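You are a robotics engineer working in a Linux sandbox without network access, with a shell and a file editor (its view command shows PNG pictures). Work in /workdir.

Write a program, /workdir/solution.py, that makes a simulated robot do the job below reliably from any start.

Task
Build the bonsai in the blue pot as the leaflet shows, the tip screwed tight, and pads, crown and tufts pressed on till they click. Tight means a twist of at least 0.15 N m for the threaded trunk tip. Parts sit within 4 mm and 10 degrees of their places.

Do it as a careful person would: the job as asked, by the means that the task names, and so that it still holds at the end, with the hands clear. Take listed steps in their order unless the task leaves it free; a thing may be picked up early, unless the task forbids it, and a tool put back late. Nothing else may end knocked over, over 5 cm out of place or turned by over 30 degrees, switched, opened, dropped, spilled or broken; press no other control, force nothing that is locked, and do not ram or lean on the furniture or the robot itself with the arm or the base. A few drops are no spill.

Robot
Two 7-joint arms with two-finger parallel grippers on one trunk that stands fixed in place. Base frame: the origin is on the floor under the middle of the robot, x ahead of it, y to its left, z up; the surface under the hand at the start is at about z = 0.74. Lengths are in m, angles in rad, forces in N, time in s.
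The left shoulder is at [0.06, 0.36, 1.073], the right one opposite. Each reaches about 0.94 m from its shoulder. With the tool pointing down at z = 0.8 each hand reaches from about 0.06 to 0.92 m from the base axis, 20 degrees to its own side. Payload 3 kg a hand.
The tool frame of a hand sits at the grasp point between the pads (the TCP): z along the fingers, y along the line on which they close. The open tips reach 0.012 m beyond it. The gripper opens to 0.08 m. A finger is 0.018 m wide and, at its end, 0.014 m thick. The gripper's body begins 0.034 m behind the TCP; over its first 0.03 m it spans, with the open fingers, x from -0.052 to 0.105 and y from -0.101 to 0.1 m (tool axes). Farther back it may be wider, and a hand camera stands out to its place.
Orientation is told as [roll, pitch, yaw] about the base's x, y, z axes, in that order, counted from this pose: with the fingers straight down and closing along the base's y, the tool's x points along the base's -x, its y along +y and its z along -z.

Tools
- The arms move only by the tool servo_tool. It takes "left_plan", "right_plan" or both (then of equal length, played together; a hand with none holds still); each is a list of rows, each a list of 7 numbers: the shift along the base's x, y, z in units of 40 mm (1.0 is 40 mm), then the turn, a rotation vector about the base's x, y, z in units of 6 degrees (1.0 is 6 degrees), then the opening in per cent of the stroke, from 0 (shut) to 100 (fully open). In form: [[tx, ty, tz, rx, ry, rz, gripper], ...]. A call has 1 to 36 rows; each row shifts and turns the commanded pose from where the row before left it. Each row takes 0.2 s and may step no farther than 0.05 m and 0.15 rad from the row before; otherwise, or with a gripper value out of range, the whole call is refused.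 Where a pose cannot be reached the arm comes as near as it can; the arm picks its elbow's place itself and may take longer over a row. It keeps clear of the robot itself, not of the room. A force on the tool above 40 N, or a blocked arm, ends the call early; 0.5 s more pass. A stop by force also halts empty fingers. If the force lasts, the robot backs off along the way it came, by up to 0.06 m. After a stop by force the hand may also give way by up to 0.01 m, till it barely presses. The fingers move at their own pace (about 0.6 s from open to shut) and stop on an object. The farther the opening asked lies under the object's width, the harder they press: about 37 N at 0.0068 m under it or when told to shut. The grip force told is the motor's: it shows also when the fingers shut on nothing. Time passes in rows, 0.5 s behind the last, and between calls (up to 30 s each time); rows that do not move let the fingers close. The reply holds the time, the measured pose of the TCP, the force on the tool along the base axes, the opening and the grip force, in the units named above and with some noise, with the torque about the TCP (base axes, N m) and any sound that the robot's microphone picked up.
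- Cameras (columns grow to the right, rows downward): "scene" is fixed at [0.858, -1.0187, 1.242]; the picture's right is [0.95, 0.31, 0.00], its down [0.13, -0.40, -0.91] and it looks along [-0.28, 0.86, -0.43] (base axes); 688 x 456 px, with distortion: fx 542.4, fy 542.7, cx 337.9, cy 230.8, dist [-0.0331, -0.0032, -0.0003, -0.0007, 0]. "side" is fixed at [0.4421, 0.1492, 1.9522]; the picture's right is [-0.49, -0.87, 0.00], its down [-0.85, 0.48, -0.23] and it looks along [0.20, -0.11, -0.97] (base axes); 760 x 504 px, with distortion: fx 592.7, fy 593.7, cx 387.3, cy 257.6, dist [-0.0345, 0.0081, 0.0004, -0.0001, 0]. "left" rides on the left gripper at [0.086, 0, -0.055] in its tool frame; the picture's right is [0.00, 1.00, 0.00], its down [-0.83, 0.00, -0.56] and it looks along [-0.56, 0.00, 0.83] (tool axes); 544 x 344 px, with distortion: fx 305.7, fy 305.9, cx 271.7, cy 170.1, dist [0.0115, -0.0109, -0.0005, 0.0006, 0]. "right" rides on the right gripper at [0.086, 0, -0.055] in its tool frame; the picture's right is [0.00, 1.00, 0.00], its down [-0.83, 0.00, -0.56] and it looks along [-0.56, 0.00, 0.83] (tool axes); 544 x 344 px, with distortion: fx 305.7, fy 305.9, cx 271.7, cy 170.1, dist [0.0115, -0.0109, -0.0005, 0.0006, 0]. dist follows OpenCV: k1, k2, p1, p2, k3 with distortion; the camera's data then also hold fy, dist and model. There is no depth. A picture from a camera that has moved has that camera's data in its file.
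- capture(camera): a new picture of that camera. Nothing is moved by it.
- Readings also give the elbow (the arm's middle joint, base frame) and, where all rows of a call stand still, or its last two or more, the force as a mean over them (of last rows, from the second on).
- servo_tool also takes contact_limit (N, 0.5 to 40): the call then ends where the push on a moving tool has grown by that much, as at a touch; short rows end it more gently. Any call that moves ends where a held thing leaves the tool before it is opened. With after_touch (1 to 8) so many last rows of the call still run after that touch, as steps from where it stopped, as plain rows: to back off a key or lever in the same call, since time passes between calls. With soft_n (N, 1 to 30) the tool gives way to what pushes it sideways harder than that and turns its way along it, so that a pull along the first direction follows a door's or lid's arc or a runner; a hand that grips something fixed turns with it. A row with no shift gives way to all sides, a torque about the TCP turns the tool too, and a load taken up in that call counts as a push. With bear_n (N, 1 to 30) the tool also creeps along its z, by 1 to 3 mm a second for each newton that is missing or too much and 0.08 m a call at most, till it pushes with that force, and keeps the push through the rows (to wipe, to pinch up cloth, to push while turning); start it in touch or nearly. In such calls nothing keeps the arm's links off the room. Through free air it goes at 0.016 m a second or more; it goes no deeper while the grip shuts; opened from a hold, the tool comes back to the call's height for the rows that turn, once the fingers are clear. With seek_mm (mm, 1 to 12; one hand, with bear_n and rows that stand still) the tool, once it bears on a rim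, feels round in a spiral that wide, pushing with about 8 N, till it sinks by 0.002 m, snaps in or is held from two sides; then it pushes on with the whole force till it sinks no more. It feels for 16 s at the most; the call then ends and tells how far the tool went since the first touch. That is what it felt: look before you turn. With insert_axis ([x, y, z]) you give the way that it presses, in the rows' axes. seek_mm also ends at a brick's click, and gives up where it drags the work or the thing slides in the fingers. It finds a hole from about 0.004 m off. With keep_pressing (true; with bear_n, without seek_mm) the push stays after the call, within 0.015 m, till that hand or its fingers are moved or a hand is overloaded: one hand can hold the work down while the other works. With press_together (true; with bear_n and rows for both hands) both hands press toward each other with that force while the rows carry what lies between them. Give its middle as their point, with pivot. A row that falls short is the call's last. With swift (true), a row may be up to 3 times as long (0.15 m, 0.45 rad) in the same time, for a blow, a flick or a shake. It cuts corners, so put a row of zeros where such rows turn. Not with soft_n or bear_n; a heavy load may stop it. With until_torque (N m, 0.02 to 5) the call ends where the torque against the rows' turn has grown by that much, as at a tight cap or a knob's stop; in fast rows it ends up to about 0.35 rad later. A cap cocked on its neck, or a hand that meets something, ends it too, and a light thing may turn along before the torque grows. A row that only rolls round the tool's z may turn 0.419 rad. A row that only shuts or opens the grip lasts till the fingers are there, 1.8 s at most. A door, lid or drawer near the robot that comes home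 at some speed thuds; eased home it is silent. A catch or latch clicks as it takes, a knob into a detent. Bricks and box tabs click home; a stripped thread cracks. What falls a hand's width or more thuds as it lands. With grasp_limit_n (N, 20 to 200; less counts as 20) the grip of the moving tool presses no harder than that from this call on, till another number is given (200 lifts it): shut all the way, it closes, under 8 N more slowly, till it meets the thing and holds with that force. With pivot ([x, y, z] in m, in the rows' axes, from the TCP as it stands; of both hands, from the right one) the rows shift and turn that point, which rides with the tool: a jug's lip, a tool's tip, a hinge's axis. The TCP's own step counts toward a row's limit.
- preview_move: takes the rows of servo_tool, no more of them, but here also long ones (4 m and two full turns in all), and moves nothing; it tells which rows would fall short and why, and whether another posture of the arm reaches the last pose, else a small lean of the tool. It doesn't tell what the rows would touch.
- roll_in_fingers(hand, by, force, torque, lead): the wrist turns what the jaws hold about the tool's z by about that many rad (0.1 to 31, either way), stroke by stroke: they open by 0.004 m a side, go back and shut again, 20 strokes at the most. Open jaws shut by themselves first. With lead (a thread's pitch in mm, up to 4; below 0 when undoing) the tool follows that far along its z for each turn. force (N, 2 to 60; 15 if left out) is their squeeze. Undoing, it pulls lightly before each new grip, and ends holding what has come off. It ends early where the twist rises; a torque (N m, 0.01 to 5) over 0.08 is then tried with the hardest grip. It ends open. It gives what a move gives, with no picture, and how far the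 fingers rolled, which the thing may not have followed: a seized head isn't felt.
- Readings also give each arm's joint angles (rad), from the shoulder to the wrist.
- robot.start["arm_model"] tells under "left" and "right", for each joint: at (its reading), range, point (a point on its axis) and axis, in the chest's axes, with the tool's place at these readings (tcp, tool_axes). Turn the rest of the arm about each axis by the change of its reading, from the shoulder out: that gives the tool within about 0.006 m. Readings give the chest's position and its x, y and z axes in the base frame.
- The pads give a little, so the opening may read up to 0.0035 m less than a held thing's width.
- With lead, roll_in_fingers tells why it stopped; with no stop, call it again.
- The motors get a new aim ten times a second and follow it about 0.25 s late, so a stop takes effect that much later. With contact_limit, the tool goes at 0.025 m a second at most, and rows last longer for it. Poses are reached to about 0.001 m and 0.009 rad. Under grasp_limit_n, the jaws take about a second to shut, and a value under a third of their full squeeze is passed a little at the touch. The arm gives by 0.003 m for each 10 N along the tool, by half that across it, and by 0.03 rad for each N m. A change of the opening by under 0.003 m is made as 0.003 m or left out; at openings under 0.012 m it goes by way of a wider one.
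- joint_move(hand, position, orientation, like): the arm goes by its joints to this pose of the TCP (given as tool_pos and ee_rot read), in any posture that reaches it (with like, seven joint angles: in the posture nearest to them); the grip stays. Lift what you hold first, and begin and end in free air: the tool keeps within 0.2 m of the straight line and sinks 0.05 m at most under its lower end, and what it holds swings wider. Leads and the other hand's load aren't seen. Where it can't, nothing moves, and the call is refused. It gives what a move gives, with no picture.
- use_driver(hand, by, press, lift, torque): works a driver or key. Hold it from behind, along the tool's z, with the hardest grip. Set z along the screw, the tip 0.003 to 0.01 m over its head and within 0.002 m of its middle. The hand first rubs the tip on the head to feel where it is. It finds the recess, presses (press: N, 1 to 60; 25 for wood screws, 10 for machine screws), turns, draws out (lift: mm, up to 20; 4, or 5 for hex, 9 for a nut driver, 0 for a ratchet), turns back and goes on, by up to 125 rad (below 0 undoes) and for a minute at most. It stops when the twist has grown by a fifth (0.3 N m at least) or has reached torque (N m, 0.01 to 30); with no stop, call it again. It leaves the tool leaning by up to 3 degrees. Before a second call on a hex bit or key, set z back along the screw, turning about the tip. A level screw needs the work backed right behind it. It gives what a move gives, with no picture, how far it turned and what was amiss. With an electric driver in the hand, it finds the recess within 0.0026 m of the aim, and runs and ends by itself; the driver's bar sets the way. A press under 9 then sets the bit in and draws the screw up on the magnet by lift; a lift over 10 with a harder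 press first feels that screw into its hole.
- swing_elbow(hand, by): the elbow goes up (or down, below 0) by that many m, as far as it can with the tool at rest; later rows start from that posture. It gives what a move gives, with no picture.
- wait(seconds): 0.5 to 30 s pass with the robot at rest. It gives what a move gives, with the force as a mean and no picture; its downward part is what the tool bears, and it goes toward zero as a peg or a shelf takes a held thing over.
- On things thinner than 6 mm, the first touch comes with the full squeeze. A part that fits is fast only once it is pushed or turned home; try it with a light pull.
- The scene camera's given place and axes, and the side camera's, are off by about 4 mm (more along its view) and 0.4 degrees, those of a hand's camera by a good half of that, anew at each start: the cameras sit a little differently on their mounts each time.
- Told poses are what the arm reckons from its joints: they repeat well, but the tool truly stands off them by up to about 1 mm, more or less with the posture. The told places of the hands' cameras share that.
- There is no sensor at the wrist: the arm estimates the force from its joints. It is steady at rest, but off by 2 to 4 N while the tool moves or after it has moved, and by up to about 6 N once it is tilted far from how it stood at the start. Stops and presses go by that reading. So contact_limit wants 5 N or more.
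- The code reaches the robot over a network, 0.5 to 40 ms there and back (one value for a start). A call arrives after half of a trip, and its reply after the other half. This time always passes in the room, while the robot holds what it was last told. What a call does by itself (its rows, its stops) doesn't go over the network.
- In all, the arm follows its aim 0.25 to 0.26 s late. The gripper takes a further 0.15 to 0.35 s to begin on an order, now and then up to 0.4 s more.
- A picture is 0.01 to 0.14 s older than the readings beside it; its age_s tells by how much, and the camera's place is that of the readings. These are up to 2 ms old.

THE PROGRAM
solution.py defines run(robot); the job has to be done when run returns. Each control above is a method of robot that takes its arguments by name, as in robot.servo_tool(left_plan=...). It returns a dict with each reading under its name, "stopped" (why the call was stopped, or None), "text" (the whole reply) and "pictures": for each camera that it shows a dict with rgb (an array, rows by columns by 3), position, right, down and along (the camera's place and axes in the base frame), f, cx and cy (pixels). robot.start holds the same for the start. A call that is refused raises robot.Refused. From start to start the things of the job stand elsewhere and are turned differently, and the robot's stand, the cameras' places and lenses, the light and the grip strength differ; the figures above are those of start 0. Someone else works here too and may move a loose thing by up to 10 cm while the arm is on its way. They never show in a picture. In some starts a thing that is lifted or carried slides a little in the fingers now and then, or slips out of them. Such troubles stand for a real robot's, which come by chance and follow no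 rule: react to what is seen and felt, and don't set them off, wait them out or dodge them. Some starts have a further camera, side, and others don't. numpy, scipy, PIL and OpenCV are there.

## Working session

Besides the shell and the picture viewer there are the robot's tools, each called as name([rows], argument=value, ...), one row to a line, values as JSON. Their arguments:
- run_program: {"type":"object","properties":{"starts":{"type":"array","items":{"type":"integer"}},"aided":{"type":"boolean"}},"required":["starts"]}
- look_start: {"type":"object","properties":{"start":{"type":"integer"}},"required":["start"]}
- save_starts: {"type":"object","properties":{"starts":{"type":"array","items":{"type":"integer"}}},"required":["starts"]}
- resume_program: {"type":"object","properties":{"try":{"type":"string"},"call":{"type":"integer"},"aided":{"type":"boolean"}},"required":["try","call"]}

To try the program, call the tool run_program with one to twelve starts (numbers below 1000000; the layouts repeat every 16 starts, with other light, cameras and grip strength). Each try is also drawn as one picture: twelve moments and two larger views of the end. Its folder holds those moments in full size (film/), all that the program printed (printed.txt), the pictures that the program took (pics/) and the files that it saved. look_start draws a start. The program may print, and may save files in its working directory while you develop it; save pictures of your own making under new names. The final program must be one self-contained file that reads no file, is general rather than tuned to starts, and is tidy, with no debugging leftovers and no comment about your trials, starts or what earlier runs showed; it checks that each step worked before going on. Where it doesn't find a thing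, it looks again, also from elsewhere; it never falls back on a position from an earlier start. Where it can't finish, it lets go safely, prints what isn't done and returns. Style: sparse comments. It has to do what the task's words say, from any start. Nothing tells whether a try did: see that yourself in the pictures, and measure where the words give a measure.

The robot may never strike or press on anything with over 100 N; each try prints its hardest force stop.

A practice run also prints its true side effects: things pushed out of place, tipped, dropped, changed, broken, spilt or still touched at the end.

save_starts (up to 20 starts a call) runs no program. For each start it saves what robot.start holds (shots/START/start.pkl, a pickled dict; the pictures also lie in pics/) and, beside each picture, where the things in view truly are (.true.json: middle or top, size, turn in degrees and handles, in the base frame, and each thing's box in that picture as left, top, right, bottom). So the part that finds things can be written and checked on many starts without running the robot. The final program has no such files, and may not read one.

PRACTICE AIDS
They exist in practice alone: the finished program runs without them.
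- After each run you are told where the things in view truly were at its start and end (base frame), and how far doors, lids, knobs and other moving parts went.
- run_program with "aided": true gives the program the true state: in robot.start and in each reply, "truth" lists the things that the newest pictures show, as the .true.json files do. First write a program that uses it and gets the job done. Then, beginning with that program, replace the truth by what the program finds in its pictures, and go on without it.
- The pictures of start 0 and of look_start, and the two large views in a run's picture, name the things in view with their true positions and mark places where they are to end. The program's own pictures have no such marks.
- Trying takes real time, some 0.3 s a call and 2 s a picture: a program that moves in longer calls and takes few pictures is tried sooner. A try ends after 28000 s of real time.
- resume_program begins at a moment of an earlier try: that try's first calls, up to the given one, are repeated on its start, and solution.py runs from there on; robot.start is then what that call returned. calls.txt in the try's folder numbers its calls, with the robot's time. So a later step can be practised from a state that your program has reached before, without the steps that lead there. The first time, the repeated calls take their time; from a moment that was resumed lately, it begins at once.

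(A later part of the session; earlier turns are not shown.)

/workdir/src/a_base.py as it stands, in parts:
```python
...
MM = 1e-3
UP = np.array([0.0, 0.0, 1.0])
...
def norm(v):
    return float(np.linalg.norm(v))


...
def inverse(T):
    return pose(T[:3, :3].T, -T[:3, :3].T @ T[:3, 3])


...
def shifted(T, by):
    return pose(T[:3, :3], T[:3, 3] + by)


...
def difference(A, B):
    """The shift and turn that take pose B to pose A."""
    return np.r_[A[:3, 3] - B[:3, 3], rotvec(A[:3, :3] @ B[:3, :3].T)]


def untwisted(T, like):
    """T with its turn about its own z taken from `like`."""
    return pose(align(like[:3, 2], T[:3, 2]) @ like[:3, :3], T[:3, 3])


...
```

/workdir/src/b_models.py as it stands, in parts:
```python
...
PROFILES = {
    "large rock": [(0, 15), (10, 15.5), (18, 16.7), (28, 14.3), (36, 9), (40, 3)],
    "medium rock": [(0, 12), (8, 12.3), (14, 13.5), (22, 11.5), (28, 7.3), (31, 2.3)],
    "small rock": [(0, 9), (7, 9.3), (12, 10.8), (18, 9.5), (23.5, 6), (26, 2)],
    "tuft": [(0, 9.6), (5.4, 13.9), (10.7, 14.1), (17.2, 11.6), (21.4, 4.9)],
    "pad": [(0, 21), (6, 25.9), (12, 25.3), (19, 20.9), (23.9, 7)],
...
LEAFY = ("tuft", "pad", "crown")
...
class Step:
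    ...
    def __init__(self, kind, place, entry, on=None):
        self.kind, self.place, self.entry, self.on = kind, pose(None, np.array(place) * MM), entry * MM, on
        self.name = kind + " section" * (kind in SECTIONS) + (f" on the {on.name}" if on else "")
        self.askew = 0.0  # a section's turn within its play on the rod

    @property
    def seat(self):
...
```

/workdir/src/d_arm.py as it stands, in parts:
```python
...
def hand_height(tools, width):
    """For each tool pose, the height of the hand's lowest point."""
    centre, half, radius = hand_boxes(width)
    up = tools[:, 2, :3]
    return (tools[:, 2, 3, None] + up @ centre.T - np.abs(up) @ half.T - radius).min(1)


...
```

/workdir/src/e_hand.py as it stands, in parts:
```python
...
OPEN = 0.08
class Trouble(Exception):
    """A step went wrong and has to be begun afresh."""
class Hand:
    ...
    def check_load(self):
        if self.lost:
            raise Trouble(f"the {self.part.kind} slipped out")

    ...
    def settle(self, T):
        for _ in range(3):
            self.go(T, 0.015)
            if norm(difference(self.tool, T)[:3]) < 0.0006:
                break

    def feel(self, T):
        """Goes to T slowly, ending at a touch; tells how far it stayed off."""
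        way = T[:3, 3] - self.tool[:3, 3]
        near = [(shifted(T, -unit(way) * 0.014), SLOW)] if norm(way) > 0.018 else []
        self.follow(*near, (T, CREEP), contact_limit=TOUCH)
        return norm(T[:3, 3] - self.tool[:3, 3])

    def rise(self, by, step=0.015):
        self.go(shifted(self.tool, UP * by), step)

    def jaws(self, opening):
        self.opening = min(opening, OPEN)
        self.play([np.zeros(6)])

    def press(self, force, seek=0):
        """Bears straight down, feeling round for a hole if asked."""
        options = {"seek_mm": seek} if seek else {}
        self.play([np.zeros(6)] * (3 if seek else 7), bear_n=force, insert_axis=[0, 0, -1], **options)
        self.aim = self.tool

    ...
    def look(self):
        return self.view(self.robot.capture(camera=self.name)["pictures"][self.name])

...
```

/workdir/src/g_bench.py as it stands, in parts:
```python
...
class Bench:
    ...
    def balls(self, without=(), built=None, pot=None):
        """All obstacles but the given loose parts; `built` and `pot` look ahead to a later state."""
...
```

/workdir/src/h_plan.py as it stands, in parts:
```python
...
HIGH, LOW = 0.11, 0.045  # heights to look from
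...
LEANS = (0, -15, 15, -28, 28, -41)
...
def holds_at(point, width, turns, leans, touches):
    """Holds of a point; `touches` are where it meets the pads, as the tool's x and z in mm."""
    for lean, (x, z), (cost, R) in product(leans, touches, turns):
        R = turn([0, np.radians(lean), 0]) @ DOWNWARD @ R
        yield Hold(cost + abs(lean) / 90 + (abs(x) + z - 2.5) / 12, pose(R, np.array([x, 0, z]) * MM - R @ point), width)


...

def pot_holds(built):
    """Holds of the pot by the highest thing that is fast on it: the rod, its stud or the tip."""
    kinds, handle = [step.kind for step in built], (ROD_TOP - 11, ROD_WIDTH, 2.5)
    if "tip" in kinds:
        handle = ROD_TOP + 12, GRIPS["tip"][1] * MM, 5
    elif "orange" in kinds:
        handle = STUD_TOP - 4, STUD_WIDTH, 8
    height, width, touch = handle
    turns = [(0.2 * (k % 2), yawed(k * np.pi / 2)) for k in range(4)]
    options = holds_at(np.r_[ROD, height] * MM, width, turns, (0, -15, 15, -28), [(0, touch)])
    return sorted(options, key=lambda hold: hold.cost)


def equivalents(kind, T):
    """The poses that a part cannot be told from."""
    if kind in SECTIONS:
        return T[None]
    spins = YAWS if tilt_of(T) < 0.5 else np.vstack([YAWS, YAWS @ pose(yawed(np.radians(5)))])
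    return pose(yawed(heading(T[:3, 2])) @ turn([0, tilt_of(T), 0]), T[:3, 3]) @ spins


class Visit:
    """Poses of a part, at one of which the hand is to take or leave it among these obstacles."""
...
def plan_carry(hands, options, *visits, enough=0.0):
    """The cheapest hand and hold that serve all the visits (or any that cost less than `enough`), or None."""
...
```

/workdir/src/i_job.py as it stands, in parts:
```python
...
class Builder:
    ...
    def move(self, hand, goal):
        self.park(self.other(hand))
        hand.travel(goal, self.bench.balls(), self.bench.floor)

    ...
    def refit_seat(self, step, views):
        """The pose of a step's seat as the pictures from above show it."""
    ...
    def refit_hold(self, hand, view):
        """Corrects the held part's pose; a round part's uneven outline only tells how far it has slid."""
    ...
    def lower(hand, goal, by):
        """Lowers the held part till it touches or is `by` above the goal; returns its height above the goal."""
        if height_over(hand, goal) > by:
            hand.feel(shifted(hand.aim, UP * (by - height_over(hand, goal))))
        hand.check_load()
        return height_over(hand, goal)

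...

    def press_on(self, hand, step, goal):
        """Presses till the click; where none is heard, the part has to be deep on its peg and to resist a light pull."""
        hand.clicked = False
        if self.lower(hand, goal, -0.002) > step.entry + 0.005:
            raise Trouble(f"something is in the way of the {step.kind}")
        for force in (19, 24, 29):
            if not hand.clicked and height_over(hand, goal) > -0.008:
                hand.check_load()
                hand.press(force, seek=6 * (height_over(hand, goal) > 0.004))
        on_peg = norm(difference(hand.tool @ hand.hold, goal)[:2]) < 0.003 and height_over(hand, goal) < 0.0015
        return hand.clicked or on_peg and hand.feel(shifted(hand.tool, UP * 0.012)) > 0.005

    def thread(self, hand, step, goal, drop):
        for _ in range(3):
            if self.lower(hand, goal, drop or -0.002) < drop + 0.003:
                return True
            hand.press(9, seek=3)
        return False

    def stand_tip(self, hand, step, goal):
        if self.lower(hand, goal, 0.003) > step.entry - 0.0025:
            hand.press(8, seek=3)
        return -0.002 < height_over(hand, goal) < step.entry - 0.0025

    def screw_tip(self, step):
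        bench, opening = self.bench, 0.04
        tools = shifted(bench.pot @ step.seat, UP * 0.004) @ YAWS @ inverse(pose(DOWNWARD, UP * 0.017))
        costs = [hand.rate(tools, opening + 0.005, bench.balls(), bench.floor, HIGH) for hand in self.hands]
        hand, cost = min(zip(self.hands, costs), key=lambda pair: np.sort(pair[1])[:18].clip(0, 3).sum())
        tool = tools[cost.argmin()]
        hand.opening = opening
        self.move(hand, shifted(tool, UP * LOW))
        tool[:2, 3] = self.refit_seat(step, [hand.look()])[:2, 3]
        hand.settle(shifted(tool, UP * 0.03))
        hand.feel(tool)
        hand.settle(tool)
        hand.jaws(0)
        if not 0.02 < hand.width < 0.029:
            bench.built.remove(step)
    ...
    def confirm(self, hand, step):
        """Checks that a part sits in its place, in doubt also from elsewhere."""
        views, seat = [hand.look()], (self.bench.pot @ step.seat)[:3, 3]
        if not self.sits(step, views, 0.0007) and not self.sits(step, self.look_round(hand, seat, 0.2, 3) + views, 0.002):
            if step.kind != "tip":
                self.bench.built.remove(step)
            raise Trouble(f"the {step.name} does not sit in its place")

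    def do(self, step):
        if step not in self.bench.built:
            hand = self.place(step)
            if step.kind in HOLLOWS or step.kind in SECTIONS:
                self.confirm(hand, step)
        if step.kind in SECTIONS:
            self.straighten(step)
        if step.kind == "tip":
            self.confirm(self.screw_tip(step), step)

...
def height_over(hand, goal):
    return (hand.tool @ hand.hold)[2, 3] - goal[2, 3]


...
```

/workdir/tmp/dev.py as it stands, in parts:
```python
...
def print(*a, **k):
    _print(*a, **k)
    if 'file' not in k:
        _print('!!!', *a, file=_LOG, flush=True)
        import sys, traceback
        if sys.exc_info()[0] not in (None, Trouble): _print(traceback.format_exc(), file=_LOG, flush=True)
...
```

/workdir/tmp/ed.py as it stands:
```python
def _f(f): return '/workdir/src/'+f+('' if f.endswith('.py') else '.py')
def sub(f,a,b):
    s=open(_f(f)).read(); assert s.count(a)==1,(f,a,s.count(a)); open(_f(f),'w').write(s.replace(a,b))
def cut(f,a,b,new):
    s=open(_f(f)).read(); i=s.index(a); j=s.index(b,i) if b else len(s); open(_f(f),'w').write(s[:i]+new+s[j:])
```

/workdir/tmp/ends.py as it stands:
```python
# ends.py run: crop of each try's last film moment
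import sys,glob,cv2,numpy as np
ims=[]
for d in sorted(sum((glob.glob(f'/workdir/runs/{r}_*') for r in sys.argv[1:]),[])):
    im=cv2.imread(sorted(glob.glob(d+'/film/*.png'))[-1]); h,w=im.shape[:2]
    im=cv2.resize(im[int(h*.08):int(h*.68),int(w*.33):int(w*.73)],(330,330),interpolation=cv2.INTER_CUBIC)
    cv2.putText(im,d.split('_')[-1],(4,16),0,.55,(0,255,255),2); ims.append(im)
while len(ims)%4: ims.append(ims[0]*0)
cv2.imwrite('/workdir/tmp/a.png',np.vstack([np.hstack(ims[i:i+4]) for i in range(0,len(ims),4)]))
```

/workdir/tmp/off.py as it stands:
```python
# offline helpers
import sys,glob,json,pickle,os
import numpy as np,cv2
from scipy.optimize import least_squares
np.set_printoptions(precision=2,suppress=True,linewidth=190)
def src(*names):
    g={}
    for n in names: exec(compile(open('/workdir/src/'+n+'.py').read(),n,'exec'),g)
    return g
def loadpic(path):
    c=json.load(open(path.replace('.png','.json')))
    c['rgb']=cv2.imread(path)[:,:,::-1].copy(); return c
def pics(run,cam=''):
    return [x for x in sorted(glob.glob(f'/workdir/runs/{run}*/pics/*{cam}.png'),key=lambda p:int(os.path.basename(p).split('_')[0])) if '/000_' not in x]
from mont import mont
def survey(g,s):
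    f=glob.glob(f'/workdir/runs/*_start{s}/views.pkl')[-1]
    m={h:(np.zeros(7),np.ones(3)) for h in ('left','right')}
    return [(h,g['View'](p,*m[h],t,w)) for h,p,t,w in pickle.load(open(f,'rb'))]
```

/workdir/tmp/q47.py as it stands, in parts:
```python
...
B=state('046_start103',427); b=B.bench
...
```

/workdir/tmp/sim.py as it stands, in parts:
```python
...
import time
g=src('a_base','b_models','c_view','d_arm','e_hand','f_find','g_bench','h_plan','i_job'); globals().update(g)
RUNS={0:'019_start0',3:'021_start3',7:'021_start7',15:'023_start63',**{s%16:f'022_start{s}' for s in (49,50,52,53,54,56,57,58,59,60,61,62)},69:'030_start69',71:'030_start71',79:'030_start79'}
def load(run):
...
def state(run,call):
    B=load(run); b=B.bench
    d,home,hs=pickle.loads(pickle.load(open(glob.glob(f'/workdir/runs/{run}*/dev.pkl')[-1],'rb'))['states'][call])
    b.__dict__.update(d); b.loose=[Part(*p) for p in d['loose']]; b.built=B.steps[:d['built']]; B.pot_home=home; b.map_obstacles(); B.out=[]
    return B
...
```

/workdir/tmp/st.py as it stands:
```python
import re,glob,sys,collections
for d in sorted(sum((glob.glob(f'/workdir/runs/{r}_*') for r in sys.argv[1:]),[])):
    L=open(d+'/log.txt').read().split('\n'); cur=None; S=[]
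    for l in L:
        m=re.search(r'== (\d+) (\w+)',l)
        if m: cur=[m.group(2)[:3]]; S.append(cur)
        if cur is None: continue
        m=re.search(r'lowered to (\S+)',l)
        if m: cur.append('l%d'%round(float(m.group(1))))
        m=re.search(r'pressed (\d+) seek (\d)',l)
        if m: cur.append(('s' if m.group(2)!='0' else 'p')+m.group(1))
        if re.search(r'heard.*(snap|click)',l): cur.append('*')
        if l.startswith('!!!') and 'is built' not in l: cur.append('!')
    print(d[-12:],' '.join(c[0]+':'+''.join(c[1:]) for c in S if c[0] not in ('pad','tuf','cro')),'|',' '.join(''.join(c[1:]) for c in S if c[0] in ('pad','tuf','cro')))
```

```bash
cd /workdir; grep -h "left the tool" runs/0[2-5]*/log.txt | sed -E 's/.*(heard [A-Za-z]+).* z ([0-9.]+).*/\2 \1/' | sort -n | awk '{printf "%s(%s) ", $1, $3}'; echo; cat src/f_find.py
```

```text
0.7939(None) 0.7953(None) 0.7969(None) 0.7972(None) 0.7989(None) 0.7998(None) 0.8017(None) 0.8018(None) 0.8032(None) 0.8041(None) 0.8075(None) 0.8122(None) 0.8316(None) 0.8319(None) 0.8425(None) 0.8461(None) 0.865(None) 0.867(None) 0.8785(None) 0.8819(None) 0.8957(None) 0.9224(thud) 0.9402(thud) 0.9469(None) 0.9597(None) 0.9828(thud) 1.0115(thud) 1.014(thud) 


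# ---------------------------------------------------------------- finding things on the table

CELL = 0.0025
TABLE_HEIGHT, BOARD_HEIGHT = 0.74, 0.009
TIP_LEAN, ROCK_LEAN = np.radians([112, 105])  # lying, they rest on their tapers


class Grid:
    """A patch of the table seen from above."""

    def __init__(self, low, high):
        self.low = np.array(low, float)
        self.xy = np.stack(np.meshgrid(*(np.arange(a, b, CELL) for a, b in zip(low, high)), indexing="ij"), -1)

    def at(self, z):
        return np.dstack([self.xy, np.full(self.xy.shape[:2], z)])

    def fuse(self, views, hidden, z, *names):
        """The named colours at height z, averaged over the views; near, steep views count most."""
        points = self.at(z)
        total, weights = np.zeros((len(names), *points.shape[:2])), np.full(points.shape[:2], 1e-6)
        for view, mask in zip(views, hidden):
            uv, way = view.project(points), view.camera[:3, 3] - points
            weight = view.inside(uv) * (1 - view.sample(uv, np.float32(mask)))
            weight = weight * (0.3 * way[..., 2] / (way ** 2).sum(-1)) ** 3
            for layer, name in zip(total, names):
                layer += weight * view.sample(uv, view.layer(name))
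            weights += weight
        return total / weights

    def peaks(self, score, least, apart):
        """The cells of a score's peaks, the highest first."""
        score, found = score.copy(), []
        while score.max() > least and len(found) < 16:
            best = np.unravel_index(score.argmax(), score.shape)
            found.append(best)
            score[np.linalg.norm(self.xy - self.xy[best], axis=-1) < apart] = 0
        return found


def disc_mean(image, radius):
    n = int(radius / CELL) + 1
    kernel = ramp(np.hypot(*np.mgrid[-n:n + 1, -n:n + 1]), radius / CELL + 0.5, radius / CELL - 0.5)
    return cv2.filter2D(image, -1, kernel / kernel.sum())


def largest_patch(mask):
    _, labels, stats, _ = cv2.connectedComponentsWithStats(np.uint8(mask))
    return labels == 1 + stats[1:, cv2.CC_STAT_AREA].argmax() if mask.any() else mask


def inner_hull(mask):
    """The convex hull of a mask's largest patch, less a narrow border."""
    hull = np.zeros(mask.shape, np.uint8)
    cv2.fillConvexPoly(hull, cv2.convexHull(np.int32(np.argwhere(largest_patch(mask))[:, ::-1])), 1)
    return cv2.erode(hull, np.ones((7, 7), np.uint8), borderValue=0)


def table_colour(views):
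    points = Grid((0.45, -0.45), (0.85, 0.45)).at(TABLE_HEIGHT)
    pixels = np.vstack([view.sample(uv)[view.inside(uv)] for view in views for uv in [view.project(points)]])
    pixels = pixels[(pixels.mean(1) > 0.8 * np.median(pixels.mean(1))) & (pixels[:, 2] > 0.6 * pixels[:, 0])]
    return np.median(pixels[pixels.max(1) <= max(250, np.percentile(pixels.max(1), 15))], axis=0)


def find_table(views, hidden):
    """The table top's least and greatest x and y."""
    grid = Grid((0.1, -0.95), (1.05, 0.95))
    top = largest_patch(disc_mean(grid.fuse(views, hidden, TABLE_HEIGHT, "table")[0], 0.005) > 0.5)
    rows, columns = (np.flatnonzero(top.sum(axis) > 0.25 * top.sum(axis).max()) for axis in (1, 0))
    return grid.xy[rows[0], columns[0]], grid.xy[rows[-1], columns[-1]]


def find_board(grid, views, hidden):
    """The outline of the wooden board, or None."""
    patch = largest_patch(disc_mean(grid.fuse(views, hidden, TABLE_HEIGHT + BOARD_HEIGHT, "board")[0], 0.005) > 0.5)
    if patch.sum() * CELL ** 2 < 0.015:
        return None
    return cv2.boxPoints(cv2.minAreaRect(np.float32(grid.xy[patch] / MM))) * MM


def find_leaflet(views, rng):
    """The corners of the leaning leaflet, from features matched between pictures, or None."""
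    sift, points = cv2.SIFT_create(), [np.zeros((0, 3))]
    features = [sift.detectAndCompute(cv2.resize(np.uint8(v.rgb[..., 1]), None, fx=2, fy=2), None) for v in views]
    for (a, (keys_a, looks_a)), (b, (keys_b, looks_b)) in combinations(zip(views, features), 2):
        if min(len(keys_a), len(keys_b)) < 2:
            continue
        matches = [m for m, n in cv2.BFMatcher().knnMatch(looks_a, looks_b, k=2) if m.distance < 0.8 * n.distance]
        if not matches:
            continue
        ray_a = a.rays(np.array([keys_a[m.queryIdx].pt for m in matches]) / 2 - 0.25)
        ray_b = b.rays(np.array([keys_b[m.trainIdx].pt for m in matches]) / 2 - 0.25)
        base, normal = b.camera[:3, 3] - a.camera[:3, 3], np.cross(ray_a, ray_b)
        depth = (np.cross(base, ray_b) * normal).sum(1) / ((normal ** 2).sum(1) + 1e-9)
        good = (np.abs(unit(normal) @ base) < 0.004) & (np.linalg.norm(normal, axis=1) > 0.15) & (depth > 0.1)
        points.append((a.camera[:3, 3] + ray_a * depth[:, None])[good])
    points = np.vstack(points)
    points = points[(np.abs(points[:, 2] - TABLE_HEIGHT - 0.16) < 0.14) & (np.abs(points[:, 0] - 0.9) < 0.35)]
    best = []
    for _ in range(600 if len(points) > 20 else 0):
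        p = rng.choice(points, 3, replace=False)
        normal = unit(np.cross(p[1] - p[0], p[2] - p[0]))
        if 0.3 < abs(normal[2]) < 0.8:
            best = max(best, points[np.abs((points - p[0]) @ normal) < 0.005], key=len)
    if len(best) < 20:
        return None
    middle = best.mean(0)
    normal = np.linalg.svd(best - middle, full_matrices=False)[2][2]
    across = unit(np.cross(UP, normal))
    upward = np.cross(normal, across)
    low, high = np.percentile((best - middle) @ across, [1, 99])
    margin = max(0.02, (LEAFLET_WIDTH - high + low) / 2 + 0.005)
    foot = middle - upward * (middle[2] - TABLE_HEIGHT) / upward[2]
    return np.array([foot + across * side + upward * up for side in (low - margin, high + margin) for up in (0, 0.32)])


def find_pot(grid, views, hidden):
    """The pot's rough pose from its blue rim round green moss, up to half a turn, or None."""
    rim, moss = np.float32(grid.fuse(views, hidden, TABLE_HEIGHT + RIM_TOP * MM, "rim", "leaf"))
    rim, n = disc_mean(rim, 0.004), int(0.13 / CELL)
    offsets = np.dstack(np.mgrid[-n:n + 1, -n:n + 1]) * CELL
    best = 0.55, None
    for yaw in np.radians(np.arange(0, 180, 3)):
        edge = (np.abs(offsets @ yawed(yaw)[:2, :2]) - np.array(POT_HALF) * MM + 0.003).max(-1)
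        score = sum(cv2.filter2D(image, -1, kernel / kernel.sum(), borderType=cv2.BORDER_CONSTANT) for image, kernel in
                    ((rim, np.abs(edge) < 0.003), (moss, np.abs(edge + 0.015) < 0.008)))
        if score.max() > best[0]:
            place = grid.xy[np.unravel_index(score.argmax(), score.shape)]
            best = score.max(), pose(yawed(yaw), [*place, TABLE_HEIGHT])
    return best[1]


def best_views(views, hidden, point, count=3):
    """The nearest, steepest views that show the point, with their masks."""
    around = point + ring(0, 0, 0, 0.02, 6)

    def merit(pair):
        view, mask = pair
        uv, way = view.project(around), view.camera[:3, 3] - point
        return np.mean(view.inside(uv) * (1 - view.sample(uv, np.float32(mask)))) ** 3 * way[2] / (way @ way)

    return tuple(map(list, zip(*sorted(zip(views, hidden), key=merit, reverse=True)[:count])))


def doubt(across, height, tilt, yaw):
    return np.array([across, across, height, tilt, tilt, yaw])


def fit_best(model, starts, views, hidden, spread, reaches=(5, 3, 2)):
    return max((fit_pose(model, T, views, spread, reaches, hidden=hidden) for T in starts), key=Fit.share)


def on_bark(name, poses, views, hidden):
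    """For each pose of a section, how well its twigs lie on bark."""
    spine = np.vstack([twig_line(nodes)[0][2:] for nodes in SECTIONS[name][3]]) * MM
    points, score = spine @ poses[:, :3, :3].transpose(0, 2, 1) + poses[:, None, :3, 3], 0
    for view, mask in zip(views, hidden):
        uv = view.project(points)
        seen = view.inside(uv) * (1 - view.sample(uv, np.float32(mask)))
        lines = cv2.GaussianBlur(view.layer("bark"), (0, 0), 1) - cv2.GaussianBlur(view.layer("bark"), (0, 0), 8)
        score += (seen * (view.sample(uv, lines) - 0.05)).mean(1)
    return score, points[..., 2].min(1)


def spun(lean, point, place):
    """Poses with that lean at every yaw, with the part's point at the place."""
    turns = [yawed(yaw) @ lean for yaw in np.radians(np.arange(0, 360, 4))]
    return np.array([pose(R, place - R @ point) for R in turns])


def section_starts(name, disc, views, hidden, floor):
    """The likeliest poses of a standing section whose disc is at that point."""
    middle = np.array([*SECTIONS[name][1][:2], SECTION_HEIGHT]) * MM
    leans = [np.zeros(3), *ring(0, 0, 0, 0.17, 6), *ring(0, 0, 0, 0.34, 10)]
    poses = np.vstack([spun(turn(lean), middle, disc) for lean in leans])
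    score, lowest = on_bark(name, poses, views, hidden)
    return poses[np.argsort(20 * np.maximum(floor - lowest, 0) - poses[:, 2, 2] - 1.5 * score)[:3]]


def fit_lying(name, xy, views, hidden, floor):
    """The best fit of a section that rests on some face of its hull with its trunk over xy."""
    middle = UP * SECTION_HEIGHT * MM / 2
    weight = 0.8 * middle + 0.2 * twig_balls(name)[:, :3].mean(0)
    faces = ConvexHull(MODELS[name].points).equations
    feet = weight - faces[:, :3] * (faces @ np.r_[weight, 1])[:, None]
    steady = (feet @ faces[:, :3].T + faces[:, 3]).max(1) < 1e-5
    starts = []
    for down in np.unique(faces[steady, :3].round(1), axis=0):
        T = grounded(name, pose(align(down + 1e-3, -UP)), floor)
        poses = spun(T[:3, :3], middle, np.r_[xy, apply(T, middle)[2]])
        starts.append(poses[on_bark(name, poses, views, hidden)[0].argmax()])
    return fit_best(BARE_MODELS[name], starts, views, hidden, doubt(0.005, 0.002, 0.1, 0.1), (7, 5, 3, 2))


def grounded(kind, T, floor):
    return shifted(T, UP * (floor - apply(T, MODELS[kind].points)[:, 2].min()))


def middle_of(kind):
    return UP * PROFILES[kind][-1][0] * 0.45 * MM


def resting(kind, xy, floor, tilt=0.0, yaw=0.0):
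    """The pose of a round part with its middle over xy."""
    R = yawed(yaw) @ turn([0, tilt, 0])
    return grounded(kind, pose(R, np.r_[xy, 0] - R @ middle_of(kind)), floor)


def postures(kind):
    """The tilts and yaws in which a round part can lie."""
    lean = np.pi / 2 if kind in LEAFY else ROCK_LEAN if kind in HOLLOWS else TIP_LEAN
    return [(0, 0), *((lean, yaw) for yaw in np.radians(np.arange(0, 360, 30)))] + [(np.pi, 0)] * (kind in LEAFY)


def underside_seen(kind, T, views, hidden):
    """From -1 to 1: whether the pictures show the smooth underside with its dark socket where this pose has it."""
    radius, votes = PROFILES[kind][0][1], []
    smooth = apply(T, np.vstack([ring(0, 0, 0, r, 24) for r in np.linspace(6, 0.8 * radius, 4)]) * MM)
    socket = apply(T, np.vstack([ring(0, 0, 0, r, 12) for r in (0, 1.5, 3)]) * MM)
    for view, mask in zip(views, hidden):
        uv = view.project(smooth)
        if unit(T[:3, 3] - view.camera[:3, 3]) @ T[:3, 2] > 0.35 and view.inside(uv).all() and not view.sample(
                uv, np.uint8(mask)).any():
            low, middle, high = np.percentile(view.sample(uv).sum(-1), [15, 50, 85])
            votes.append(high - low < 0.2 * middle and view.sample(view.project(socket)).sum(-1).min() < 0.75 * middle)
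    return 2 * np.mean(votes) - 1 if votes else 0.0


def fit_posture(kind, middles, views, hidden):
    """The best fit of a round part that may lie any way up, with its middle near one of these points."""
    fits = []
    for middle, (tilt, yaw) in product(middles, postures(kind)):
        R = yawed(yaw) @ turn([0, tilt, 0])
        spread = doubt(0.006, 0.006, 0.12 if tilt == ROCK_LEAN else 0.06, 0.2)
        fit = fit_pose(MODELS[kind], pose(R, middle - R @ middle_of(kind)), views, spread, (12, 9, 6, 4, 3), hidden)
        merit = fit.seen.sum() / (len(fit.seen) + 20) + 0.04 * (tilt == 0)
        fits.append((merit + 0.3 * underside_seen(kind, fit.T, views, hidden) if kind in LEAFY else merit, fit))
    return max(fits, key=lambda pair: pair[0])[1]


class Part:
    """A loose part; it is not `sure` where it may have tumbled, and `perched` where it lies on the pot."""

    def __init__(self, kind, T, sure=True, perched=False):
        self.kind, self.T, self.sure, self.perched = kind, T, sure, perched

    @property
    def tumbled(self):
        return self.kind != "tip" and tilt_of(self.T) > (0.7 if self.kind in SECTIONS else 0.25)

    @property
    def astray(self):
        """Whether it has to be put on the table the right way up before it can be built in."""
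        return self.perched or self.tumbled

    @property
    def model(self):
        return BARE_MODELS[self.kind] if self.kind in SECTIONS and self.tumbled else MODELS[self.kind]

    @property
    def rests(self):
        """The tilts to put it down at, the best first; from a small one it rocks onto its foot."""
        if self.kind == "tip":
            return [TIP_LEAN * (tilt_of(self.T) > 1.2)]
        return [0, 0.25, 0.5] if self.tumbled else [0]


def find_parts(grid, views, hidden, floor_at, wanted, known=()):
    """The loose parts of the wanted kinds; the known ones help to tell the rocks apart."""
    floor = floor_at(grid.low)
    leaf, lime, tuft, stone, bark, *ground = grid.fuse(views, hidden, floor + 0.014,
                                                       "leaf", "lime", "tuft", "stone", "bark", "table", "board")
    tuft = tuft * (disc_mean(np.maximum(*ground), 0.035) > 0.25)
    bark = bark * inner_hull(disc_mean(np.maximum(*ground), 0.005) > 0.6)

    def fit_at(cell, kind, ways=((0, 0),), spread=doubt(0.004, 0.0005, 0.01, 0.001)):
        xy = grid.xy[cell]
        return fit_best(MODELS[kind], [resting(kind, xy, floor_at(xy), *way) for way in ways],
                        *best_views(views, hidden, np.r_[xy, floor]), spread, (6, 5, 3, 2))

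    blobs = [(("crown", "pad") if disc_mean(lime, 0.018)[cell] > 0.55 else ("pad", "crown"), cell)
             for cell in grid.peaks(disc_mean(leaf, 0.022), 0.4, 0.04)]
    blobs += [(("tuft",), cell) for cell in grid.peaks(disc_mean(tuft, 0.012) - disc_mean(tuft, 0.035), 0.35, 0.025)]
    parts = []
    for kinds, cell in blobs:
        if fit_at(cell, kinds[0]).share() > 0.85:
            parts.append(Part(kinds[0], resting(kinds[0], grid.xy[cell], floor_at(grid.xy[cell]))))
            continue
        fits = {kind: fit_at(cell, kind, postures(kind)) for kind in kinds}
        kind = max(kinds, key=lambda kind: fits[kind].share() + 0.15 * (kind == kinds[0]))
        if fits[kind].share() > 0.55:
            parts.append(Part(kind, fits[kind].T, sure=False))

    def unclaimed(colour, radius, least):
        taken = np.vstack([[9, 9, 9, 0]] + [placed(part.T, BALLS[part.kind]) for part in parts])
        cells = grid.peaks(disc_mean(colour, radius) - disc_mean(colour, 0.035), least, 0.025)
        return [cell for cell in cells if np.linalg.norm(taken[:, :2] - grid.xy[cell], axis=1).min() > 0.007]

    names, doubtful = [name for name in SECTIONS if name in wanted], {}
    for name, colour in zip(names, grid.fuse(views, hidden, floor + 0.03, *names)):
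        score = disc_mean(colour, SECTIONS[name][2] * MM) * ramp(disc_mean(bark, 0.03), 0.02, 0.1)
        fits = [Fit(None)]
        for cell in grid.peaks(score - disc_mean(colour, 0.03), 0.15, 0.03)[:3]:
            disc = np.r_[grid.xy[cell], floor_at(grid.xy[cell]) + SECTION_HEIGHT * MM]
            near = best_views(views, hidden, disc)
            starts = section_starts(name, disc, *near, floor)
            fits.append(fit_best(MODELS[name], starts, *near, doubt(0.005, 0.005, 0.2, 0.1)))
        fit = max(fits, key=Fit.share)
        if fit.share() > 0.6:
            parts.append(Part(name, fit.T))
        else:
            doubtful[name] = fit
    for name, fit in doubtful.items():
        places = [np.r_[grid.xy[cell], floor_at(grid.xy[cell])] for cell in unclaimed(bark, 0.011, 0.25)[:4]]
        fits = [fit_lying(name, place[:2], *best_views(views, hidden, place), place[2]) for place in places]
        fit = max([fit] + [other for other in fits if other.share() > 0.65], key=Fit.share)
        if fit.share() > 0.45:
            parts.append(Part(name, fit.T))

    if "tip" in wanted:
        fits = [fit_at(cell, "tip", postures("tip"), doubt(0.004, 0.002, 0.1, 0.3))
                for cell in unclaimed(bark, 0.011, 0.25)[:4]]
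        parts += [Part("tip", grounded("tip", fit.T, floor_at(fit.T[:2, 3])))
                  for fit in sorted(fits, key=Fit.share)[-1:] if fit.share() > 0.45]

    rocks, cells = [kind for kind in HOLLOWS if kind in wanted], unclaimed(stone, 0.009, 0.25)[:6]
    if rocks and cells:
        fits = [[fit_at(cell, kind) for kind in rocks] for cell in cells]
        radii = np.sqrt([disc_mean(stone, 0.022)[cell] for cell in cells]) * 23
        merit = np.array([[fit.share() for fit in row] for row in fits]) - 2 * np.abs(
            np.log(radii[:, None] / [HOLLOWS[kind][2] for kind in rocks]))
        merit += [[any(part.kind == kind and norm(part.T[:2, 3] - grid.xy[cell]) < 0.01 for part in known)
                   for kind in rocks] for cell in cells]
        parts += [Part(rocks[k], fits[i][k].T) for i, k in zip(*linear_sum_assignment(-merit)) if merit[i, k] > 0]
    return parts
```

```bash
cd /workdir; grep -H "shift_pot" runs/055*/log.txt | grep -v "\[0. 0. 0.\]mm" | cut -c1-150; grep -h "\] pot " runs/055_start128/log.txt | cut -c1-80; cd tmp; python3 ends.py 055; python3 st.py 055
```

```text
runs/055_start126/log.txt:[862|311|c469] >> shift_pot [-40.1   0.1  -0.4]mm [-0.1  0.1 -0.1]deg
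runs/055_start128/log.txt:[86|31|c53] >> shift_pot [-69.3 -40.    0. ]mm [0. 0. 0.]deg
runs/055_start128/log.txt:[224|83|c113] >> shift_pot [-0.1  1.1  0. ]mm [0. 0. 0.]deg
runs/055_start131/log.txt:[86|16|c50] >> shift_pot [-40.   0.   0.]mm [  0.   0. -20.]deg
runs/055_start132/log.txt:[85|51|c48] >> shift_pot [-80.   0.   0.]mm [0. 0. 0.]deg
runs/055_start132/log.txt:[326|79|c170] >> shift_pot [39.  -2.4 -0.2]mm [-0.   0.   0.5]deg
runs/055_start134/log.txt:[92|22|c51] >> shift_pot [-40.   0.   0.]mm [ 0.  0. 20.]deg
[86|11|c53] pot [720.6 -34.5 739.6] z[0.0, 0.0, 1.0] h-78.2 mounts [array([ 1.3,
[324|101|c161] pot [651.7 -75.  738.9] z[0.0, -0.0, 1.0] h-78.5 mounts [array([ 
055_start126 lar:l9l8l8l7l7l0 med:l-1 sma:! sma:! sma:! sma:! sma:! sma:! sma:! sma:! sma:! sma:!! | 
055_start127 lar:l0 med:l-1 sma:l0 red:l36 yel:l8 blu:l41 whi:l22 ora:l1 tip:l13s8 | l10*s19 l0p19*p24 l0*p19 l1*p19 l1*p19 l2*p19 l1*p19 l8*s19 l1*p19 l1*p19 l8*s19
055_start128 lar:l-1 med:l-1 sma:l-1 red:l40 yel:l8 blu:l45 whi:l21 ora:l1 tip:l5 | l0p19*p24 l0*p19 l0p19*p24 l0*p19 l1*p19 l6*s19 l1*p19 l0*p19 l1p19*p24 l1*p19 l6*s19
055_start129 lar:l-1 med:l3l9l9l3 sma:l0 red:l34 yel:l10 blu:l46 whi:! whi:l13 ora:l1 tip:l4 | l8*s19 l6*s19 l1*p19 l7*s19 l8*s19 l1*p19 l2*p19 l8*s19 l7*s19 l2*p19 l8*s19
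055_start130 lar:l0 med:l-1 sma:l-2 red:l38 yel:l9 blu:l74s9l0 whi:l12 ora:l24s9l1 tip:l3 | l7*s19 l9*s19 l0*p19 l6s19*p24 l10*s19 l8*s19 l-1p19*p24 l7*s19 l8*s19 l9*s19 l8*s19
055_start131 lar:l0 med:l0 sma:l3 red:l36 yel:l10 blu:l47 whi:l49s9l13 ora:l1 tip:l8 | l2*p19 l0*p19 l7s19*p24 l7*s19 l1*p19 l1*p19 l0*p19 l1*p19 l12*s19 l2*p19 *l0
055_start132 lar:l-1 med:l-1 sma:l0 red:l34 yel:l101s9l8 blu:l75s9l1 whi:l49s9l12 ora:l1 tip:l13s8 | l0p19p24p29 l6*s19 l1*p19 l0*p19 l1*p19 l8*s19 l1*p19 l0*p19 l2*p19 l2*p19 l8*s19
055_start133 lar:l-1 med:l-1 sma:l5l5l5l4l4l2 red:l37 yel:l102s9l60 blu:l75s9l32 whi:l48s9l13 ora:l2 tip:l5 | l0*p19 l0*p19 l8*s19 l0p19*p24 l0*p19 l2*p19 l6*s19 l6*s19 l6*s19 l1*p19 l7*s19
055_start134 lar:l-1 med:l-2 sma:l-1 red:l98 yel:l10 blu:l45 whi:l22 ora:! ora:l22s9l0 tip:l4 | l6s19*p24 l7*s19 l2*p19 l1p19*p24 l6*s19 ! ! l2*p19 l6*s19 l1*p19 l2*p19 l7*s19 l6*s19
055_start135 lar:l-1 med:l-2 sma:l-1 red:l34 yel:l7 blu:l1 whi:l13 ora:l23s9l1 tip:l14s8 | l0*p19 l0p19*p24 l8*s19 l0*p19 l1p19*p24 l8*s19 l1p19*p24 l6s19*p24 l2*p19 l2*p19 l8*s19
055_start136 lar:l0 med:l-1 sma:l0 red:l38 yel:l8 blu:l44 whi:l19 ora:l0 tip:l3 | l2*p19 l9*s19 l9*s19 l2*p19 l2*p19 l2*p19 l1*p19 l8*s19 l9*s19 l6*s19 ! l9*s19
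055_start137 lar:l-1 med:l-1 sma:l-1 red:l97 yel:l11 blu:l38 whi:l18 ora:l1 tip:l4 | l6*s19 l6*s19 l0*p19 l1*p19 l1p19*p24 ! l8*s19 l7*s19 l1*p19 l7*s19 l7*s19 l0*p19
```

View /workdir/tmp/a.png

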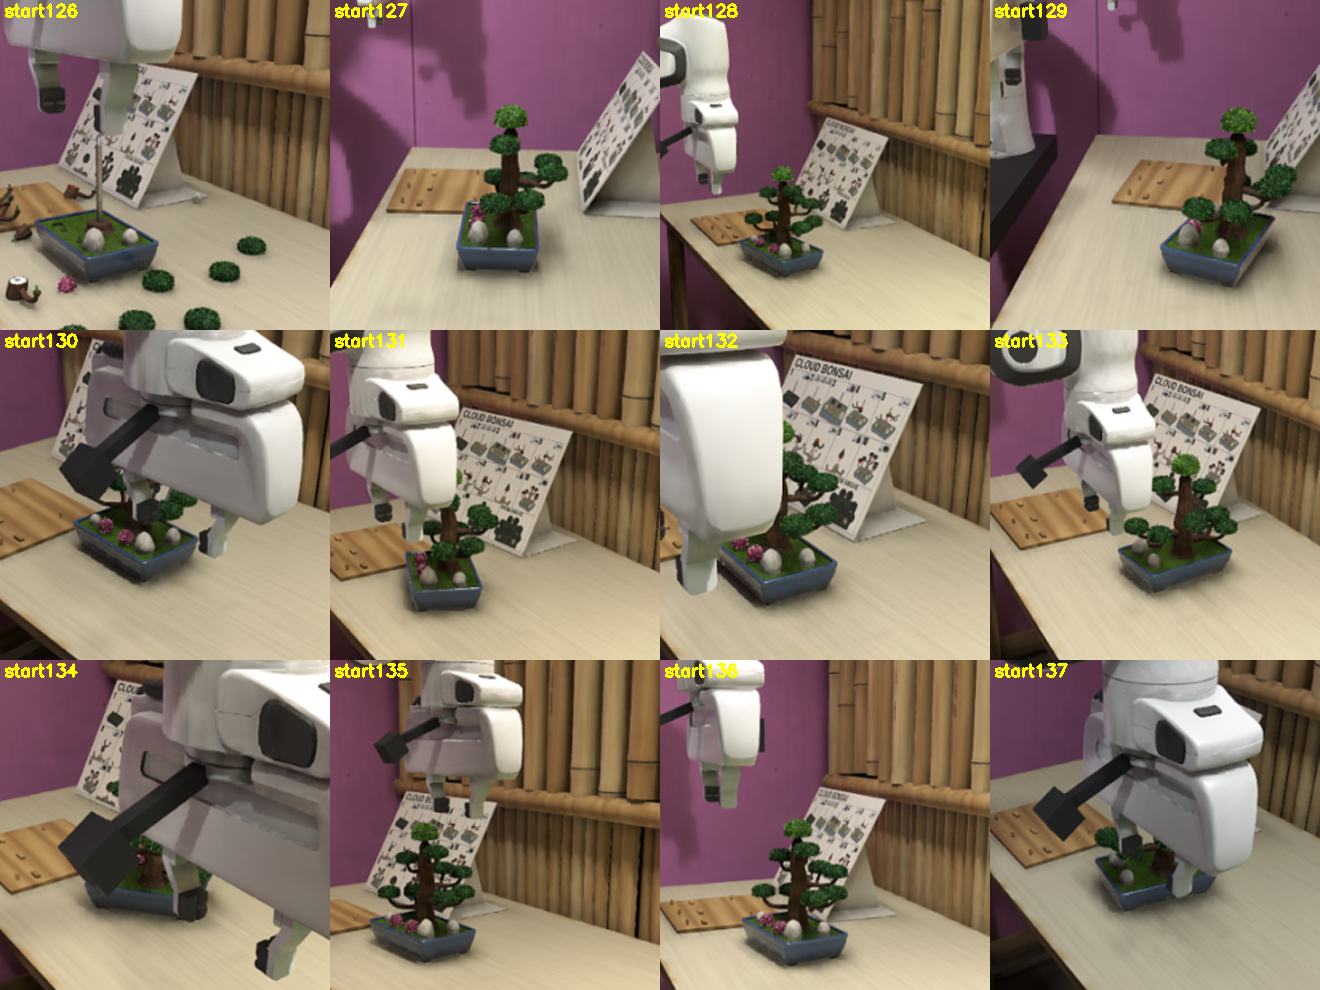

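```bash
cd /workdir; awk '/== 3 tuft/,/== 4/' runs/055_start132/log.txt | cut -c1-260; echo; grep -h -A4 "== [34] tuft" runs/05[5]*/log.txt runs/04[27]*/log.txt | grep "plan tuft" | cut -c1-200 | head -5; python3 - <<'E'
import glob,re
# sideways force against pressing force, by outcome
rows=[]
for f in sorted(glob.glob('/workdir/runs/04[127]*/log.txt')+glob.glob('/workdir/runs/055*/log.txt')):
    kind=None;heard=False
    for l in open(f):
        if ' == ' in l: kind=l.split()[3]; heard=False
        if 'heard snap' in l: heard=True
        m=re.search(r'pressed (\d+) seek 0 off \[(.*?)\]mm \[(.*?)\]deg F \[(.*?)\]',l)
        if m and kind in('tuft','pad','crown'):
            F=[float(x) for x in m.group(4).split(',')]
            rows.append((kind,int(m.group(1)),heard,F[2],(F[0]**2+F[1]**2)**.5))
import numpy as np
for k in('tuft','pad','crown'):
  for f in(19,24,29):
    for h in(False,True):
        R=np.array([r[3:] for r in rows if r[:3]==(k,f,h)])
        if len(R): print(k,f,h,len(R),'Fz',np.percentile(R[:,0],[0,50,100]).round(1),'side',np.percentile(R[:,1],[0,25,50,75,100]).round(1))
E
```

```text
[618|144|c313] == 3 tuft
[618|148|c313] plan tuft left cost 0.90 lean -0 w 28 at [0.  0.  7.5] drop 0 from [520.   12.5 756.9] z[0.0, 0.0, -1.0] h140.0 to [665.7  49.8 803.2] z[0.0, 0.0, -1.0] h-120.0
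[632|149|c316]     elbow 2 right [0.17, -0.96, -0.5, 2.75, -0.42, 1.3, -0.02] [-0.29, -0.85, -0.11, 2.77, -0.09, 1.22, -0.33]
[639|149|c320]     elbow 3 left [0.25, 0.42, 0.4, 2.12, -0.26, 0.66, 0.13] [0.24, 0.42, 0.4, 2.12, -0.26, 0.65, 0.13]
[639|149|c321]    part [80] [-0.1 -0.5  0. ]mm [ 0. -0.  0.]deg share 1.00 n57 last 1.00 n57
[640|149|c323]    part [80, 81] [-0.2  0.1 -0. ]mm [0. 0. 0.]deg share 0.98 n136 last 0.97 n79
[650|149|c331]   took tuft w 0.0262 grip 21.3
[653|149|c333]    held [82] [ 0.5  0.2 -0.9]mm [ 0.  -0.1 -0. ]deg share 0.97 n61 last 0.97 n61
[653|149|c333]    pot [82] [ 1.  -0.1  0.6]mm [ 0.   0.  -0.1]deg share 0.96 n636 last 0.96 n636
[655|149|c335]    held [83] [ 0.9  0.2 -1.4]mm [ 0.  -0.2  0. ]deg share 0.97 n59 last 0.97 n59
[655|149|c335]    pot [82, 83] [-0.  -0.2  0.8]mm [0. 0. 0.]deg share 0.96 n1326 last 0.96 n689
[659|149|c337]   lowered to -0.1 (asked -2) off [-0.1 -0.3 -0.1]mm [ 0.3 -0.2 -0.2]deg F [-2.3, 0.2, 6.0] w 0.0262
[661|149|c338]   pressed 19 seek 0 off [-0.1 -0.4 -1.1]mm [ 0.1 -0.2 -0.1]deg F [-8.3, 4.1, 18.8] w 0.0262
[663|149|c339]   pressed 24 seek 0 off [-0.  -0.2 -3.2]mm [ 0.2 -0.1 -0.2]deg F [-11.0, 5.8, 23.7] w 0.0262
[665|149|c340]   pressed 29 seek 0 off [ 0.  -0.2 -3.3]mm [ 0.2  0.1 -0.2]deg F [-13.2, 7.1, 29.4] w 0.0262
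[668|149|c343] == 4 tuft

[397|104|c194] plan tuft left cost 0.94 lean -0 w 28 at [0.  0.  7.5] drop 0 from [520.   37.5 756.4] z[0.0, 0.0, -1.0] h-10.0 to [605.2  -4.1 802.7] z[-0.0, 0.0, -1.0] h60.0
[437|109|c219] plan tuft right cost 0.91 lean -0 w 28 at [0.  0.  7.5] drop 0 from [ 550.  -210.   756.4] z[0.0, 0.0, -1.0] h-130.0 to [605.5  55.9 802.7] z[0.0, 0.0, -1.0] h-50.0
[462|148|c237] plan tuft right cost 1.19 lean 8 w 28 at [0.  0.  7.5] drop 0 from [ 579.  -190.2  756. ] z[0.14, 0.02, -0.99] h-170.0 to [ 617.5 -108.5  802.3] z[0.05, 0.13, -0.99] h-110.0
[501|149|c263] plan tuft left cost 2.71 lean -49 w 28 at [-4.  0.  8.] drop 0 from [850.3 -19.9 756.9] z[0.49, -0.58, -0.66] h-50.0 to [604.7 -44.6 803.2] z[0.13, -0.74, -0.66] h-80.0
[256|86|c138] plan tuft right cost 1.72 lean 8 w 28 at [0.  0.  7.5] drop 0 from [ 371.  -257.1  757.7] z[-0.13, -0.05, -0.99] h20.0 to [ 561.1 -206.   804. ] z[0.09, 0.11, -0.99] h-130.0
tuft 19 False 11 Fz [17.3 18.7 19.8] side [ 4.6  7.5  8.7 10.6 11.5]
tuft 19 True 21 Fz [17.4 18.6 20.2] side [ 5.   8.2  8.7  9.5 10.4]
tuft 24 False 2 Fz [22.9 23.3 23.7] side [11.2 11.5 11.8 12.1 12.4]
tuft 24 True 10 Fz [23.3 24.  24.5] side [ 8.6  9.5 11.2 12.7 16.3]
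tuft 29 False 2 Fz [29.4 29.6 29.7] side [15.  15.3 15.5 15.8 16.1]
pad 19 False 17 Fz [17.6 18.7 19.8] side [ 5.   6.8  8.8 10.6 12.9]
pad 19 True 166 Fz [15.9 18.7 21.3] side [ 1.5  5.4  7.2  8.6 12.7]
pad 24 True 31 Fz [20.  23.6 24.8] side [ 3.7  7.1  9.5 10.5 14.4]
crown 19 True 7 Fz [17.7 18.2 20.1] side [ 0.4  2.7  5.6  8.2 11.8]
```

```bash
cd /workdir/tmp; python3 - <<'E'
from ed import *
cut('i_job','''    def press_on(self''','''    def thread(self''','''    def press_on(self, hand, step, goal):
        """Presses till the click; tells whether the part is on its peg."""
        hand.clicked = False
        if self.lower(hand, goal, -0.002) > step.entry + 0.005:
            raise Trouble(f"something is in the way of the {step.kind}")
        for force in (19, 24, 29):
            if not hand.clicked and height_over(hand, goal) > -0.008:
                hand.check_load()
                hand.press(force, seek=6 * (height_over(hand, goal) > 0.004))
        step.clicked = hand.clicked
        if not step.clicked:
            self.refit_hold(hand, hand.look())
        return step.clicked or norm(difference(hand.tool @ hand.hold, goal)[:3]) < 0.005

    def push_home(self, step):
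        """Presses with the shut fingers on top of a part that slid in them before it clicked."""
        bench = self.bench
        visit = Visit(equivalents(step.kind, bench.pot @ step.seat), bench.balls(built=bench.built[:-1]), bench.floor, 0)
        plan = plan_carry(self.hands, pushing_holds(step.kind), visit)
        if plan is None:
            raise Trouble(f"no hand reaches the top of the {step.name}")
        hand = plan.hand
        hand.opening = 0.0
        self.move(hand, shifted(plan.goal @ inverse(plan.hold.T), UP * LOW))
        tool = untwisted(self.refit_seat(step, [hand.look()]), plan.goal) @ inverse(plan.hold.T)
        hand.settle(shifted(tool, UP * 0.02))
        hand.feel(shifted(tool, -UP * 0.005))
        hand.clicked = False
        for force in (24, 30):
            if not hand.clicked and abs(hand.tool[2, 3] - tool[2, 3]) < 0.008:
                hand.press(force)
        step.clicked = hand.clicked
        hand.rise(HIGH, 0.01)
        hand.jaws(OPEN)
        if not step.clicked:
            self.confirm(hand, step)

''')
sub('i_job','''        if step.kind == "tip":
            self.confirm(self.screw_tip(step), step)''','''        if step.kind in LEAFY and not step.clicked:
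            self.push_home(step)
        if step.kind == "tip":
            self.confirm(self.screw_tip(step), step)''')
sub('b_models','''        self.askew = 0.0  # a section's turn within its play on the rod
''','''        self.askew = 0.0  # a section's turn within its play on the rod
        self.clicked = False
''')
sub('h_plan','''def pot_holds(built):''','''def pushing_holds(kind):
    """Ways to set the lowest edge of the shut fingers on a part's top."""
    top, upright = UP * PROFILES[kind][-1][0] * MM, [(0, np.eye(3))]
    return [hold for lean in (*LEANS, -52) for hold in holds_at(top, 0.0, upright, [lean], [(-7 * np.sign(lean), 12)])]


def pot_holds(built):''')
E
cat > q59.py <<'E'
from sim import *
for h in pushing_holds('tuft'):
    T=inverse(h.T); print(round(h.cost,2),(hand_height(T[None],0)*1e3).round(1),(T[:3,3]*1e3).round(1),T[:3,2].round(2))
import glob
for run in sorted(glob.glob('/workdir/runs/055*'))[1:]:
    run=run.split('/')[-1]; st=pickle.load(open(f'/workdir/runs/{run}/dev.pkl','rb'))['states']; B=state(run,max(st)); b=B.bench; b.loose=[]; out=[]
    for i,s in enumerate(B.steps):
        if s.kind in LEAFY:
            v=Visit(equivalents(s.kind,b.pot@s.seat),b.balls(built=B.steps[:i]),b.floor,0); p=plan_carry(B.hands,pushing_holds(s.kind),v)
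            out.append('NONE' if p is None else f'{p.cost:.1f}/{np.degrees(np.arctan2(-p.hold.T[0,2],-p.hold.T[2,2])):.0f}')
    print(run,*out)
E
python3 q59.py; cat x2.py
```

```text
0.79 [21.4] [ 0.   0.  33.4] [ 0.  0. -1.]
1.54 [17.1] [ 9.9  0.  31.2] [-0.26  0.   -0.97]
1.54 [17.1] [-9.9  0.  31.2] [ 0.26  0.   -0.97]
1.69 [13.7] [11.8  0.  28.7] [-0.47  0.   -0.88]
1.69 [13.7] [-11.8   0.   28.7] [ 0.47  0.   -0.88]
1.83 [10.6] [13.2  0.  25.9] [-0.66  0.   -0.75]
1.95 [8.4] [13.8  0.  23.3] [-0.79  0.   -0.62]
055_start127 0.8/-0 0.8/-0 0.9/-0 0.9/-0 0.9/-0 0.9/-0 0.9/-0 0.8/-0 0.8/-0 0.8/-0 0.8/-0
055_start128 0.8/-0 0.8/-0 0.9/-0 0.8/-0 0.8/-0 0.8/-0 0.8/-0 0.8/-0 0.8/-0 0.8/-0 0.8/-0
055_start129 0.8/-0 0.8/-0 0.9/-0 0.8/-0 0.8/-0 0.8/-0 0.8/-0 0.8/-0 0.8/-0 0.8/-0 0.8/-0
055_start130 0.8/-0 0.8/-0 0.9/-0 0.9/-0 0.8/-0 0.8/-0 1.6/-15 1.6/15 0.8/-0 0.8/-0 0.9/-0
055_start131 0.8/-0 0.8/-0 0.9/-0 0.9/-0 0.9/-0 0.8/-0 0.8/-0 1.0/-0 0.8/-0 0.8/-0 0.8/-0
055_start132 0.8/-0 0.8/-0 0.9/-0 0.9/-0 0.8/-0 1.1/-0 1.6/-15 1.1/-0 0.8/-0 0.8/-0 0.8/-0
055_start133 0.9/-0 0.8/-0 0.9/-0 0.8/-0 0.8/-0 0.8/-0 0.8/-0 0.8/-0 0.8/-0 0.8/-0 0.8/-0
055_start134 0.8/-0 0.8/-0 0.9/-0 1.2/-0 0.9/-0 0.8/-0 0.8/-0 0.8/-0 0.8/-0 0.8/-0 0.8/-0
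055_start135 0.8/-0 0.8/-0 0.9/-0 0.9/-0 0.8/-0 0.9/-0 0.8/-0 0.8/-0 0.8/-0 0.8/-0 0.8/-0
055_start136 0.8/-0 0.8/-0 0.9/-0 0.9/-0 0.9/-0 0.8/-0 0.8/-0 0.8/-0 0.8/-0 0.9/-0 0.8/-0
055_start137 0.9/-0 0.8/-0 0.9/-0 0.8/-0 0.9/-0 0.9/-0 0.8/-0 0.8/-0 0.8/-0 0.8/-0 0.8/-0
def run(robot):
    B=_resume(robot,'047_start120',449); b=B.bench; P=lambda k,i=0: b.parts(k)[i]
    try:
        tries(B,[(perch,P('pad'),(-8,68,130),.012),(perch,P('crown'),(87,21,121),.012)])
        n=len(b.built)
        for s in B.steps[n:]:
            if not B.attempt(s,s is not B.steps[n]): break
        B.free_hands()
    finally: _dump()
```

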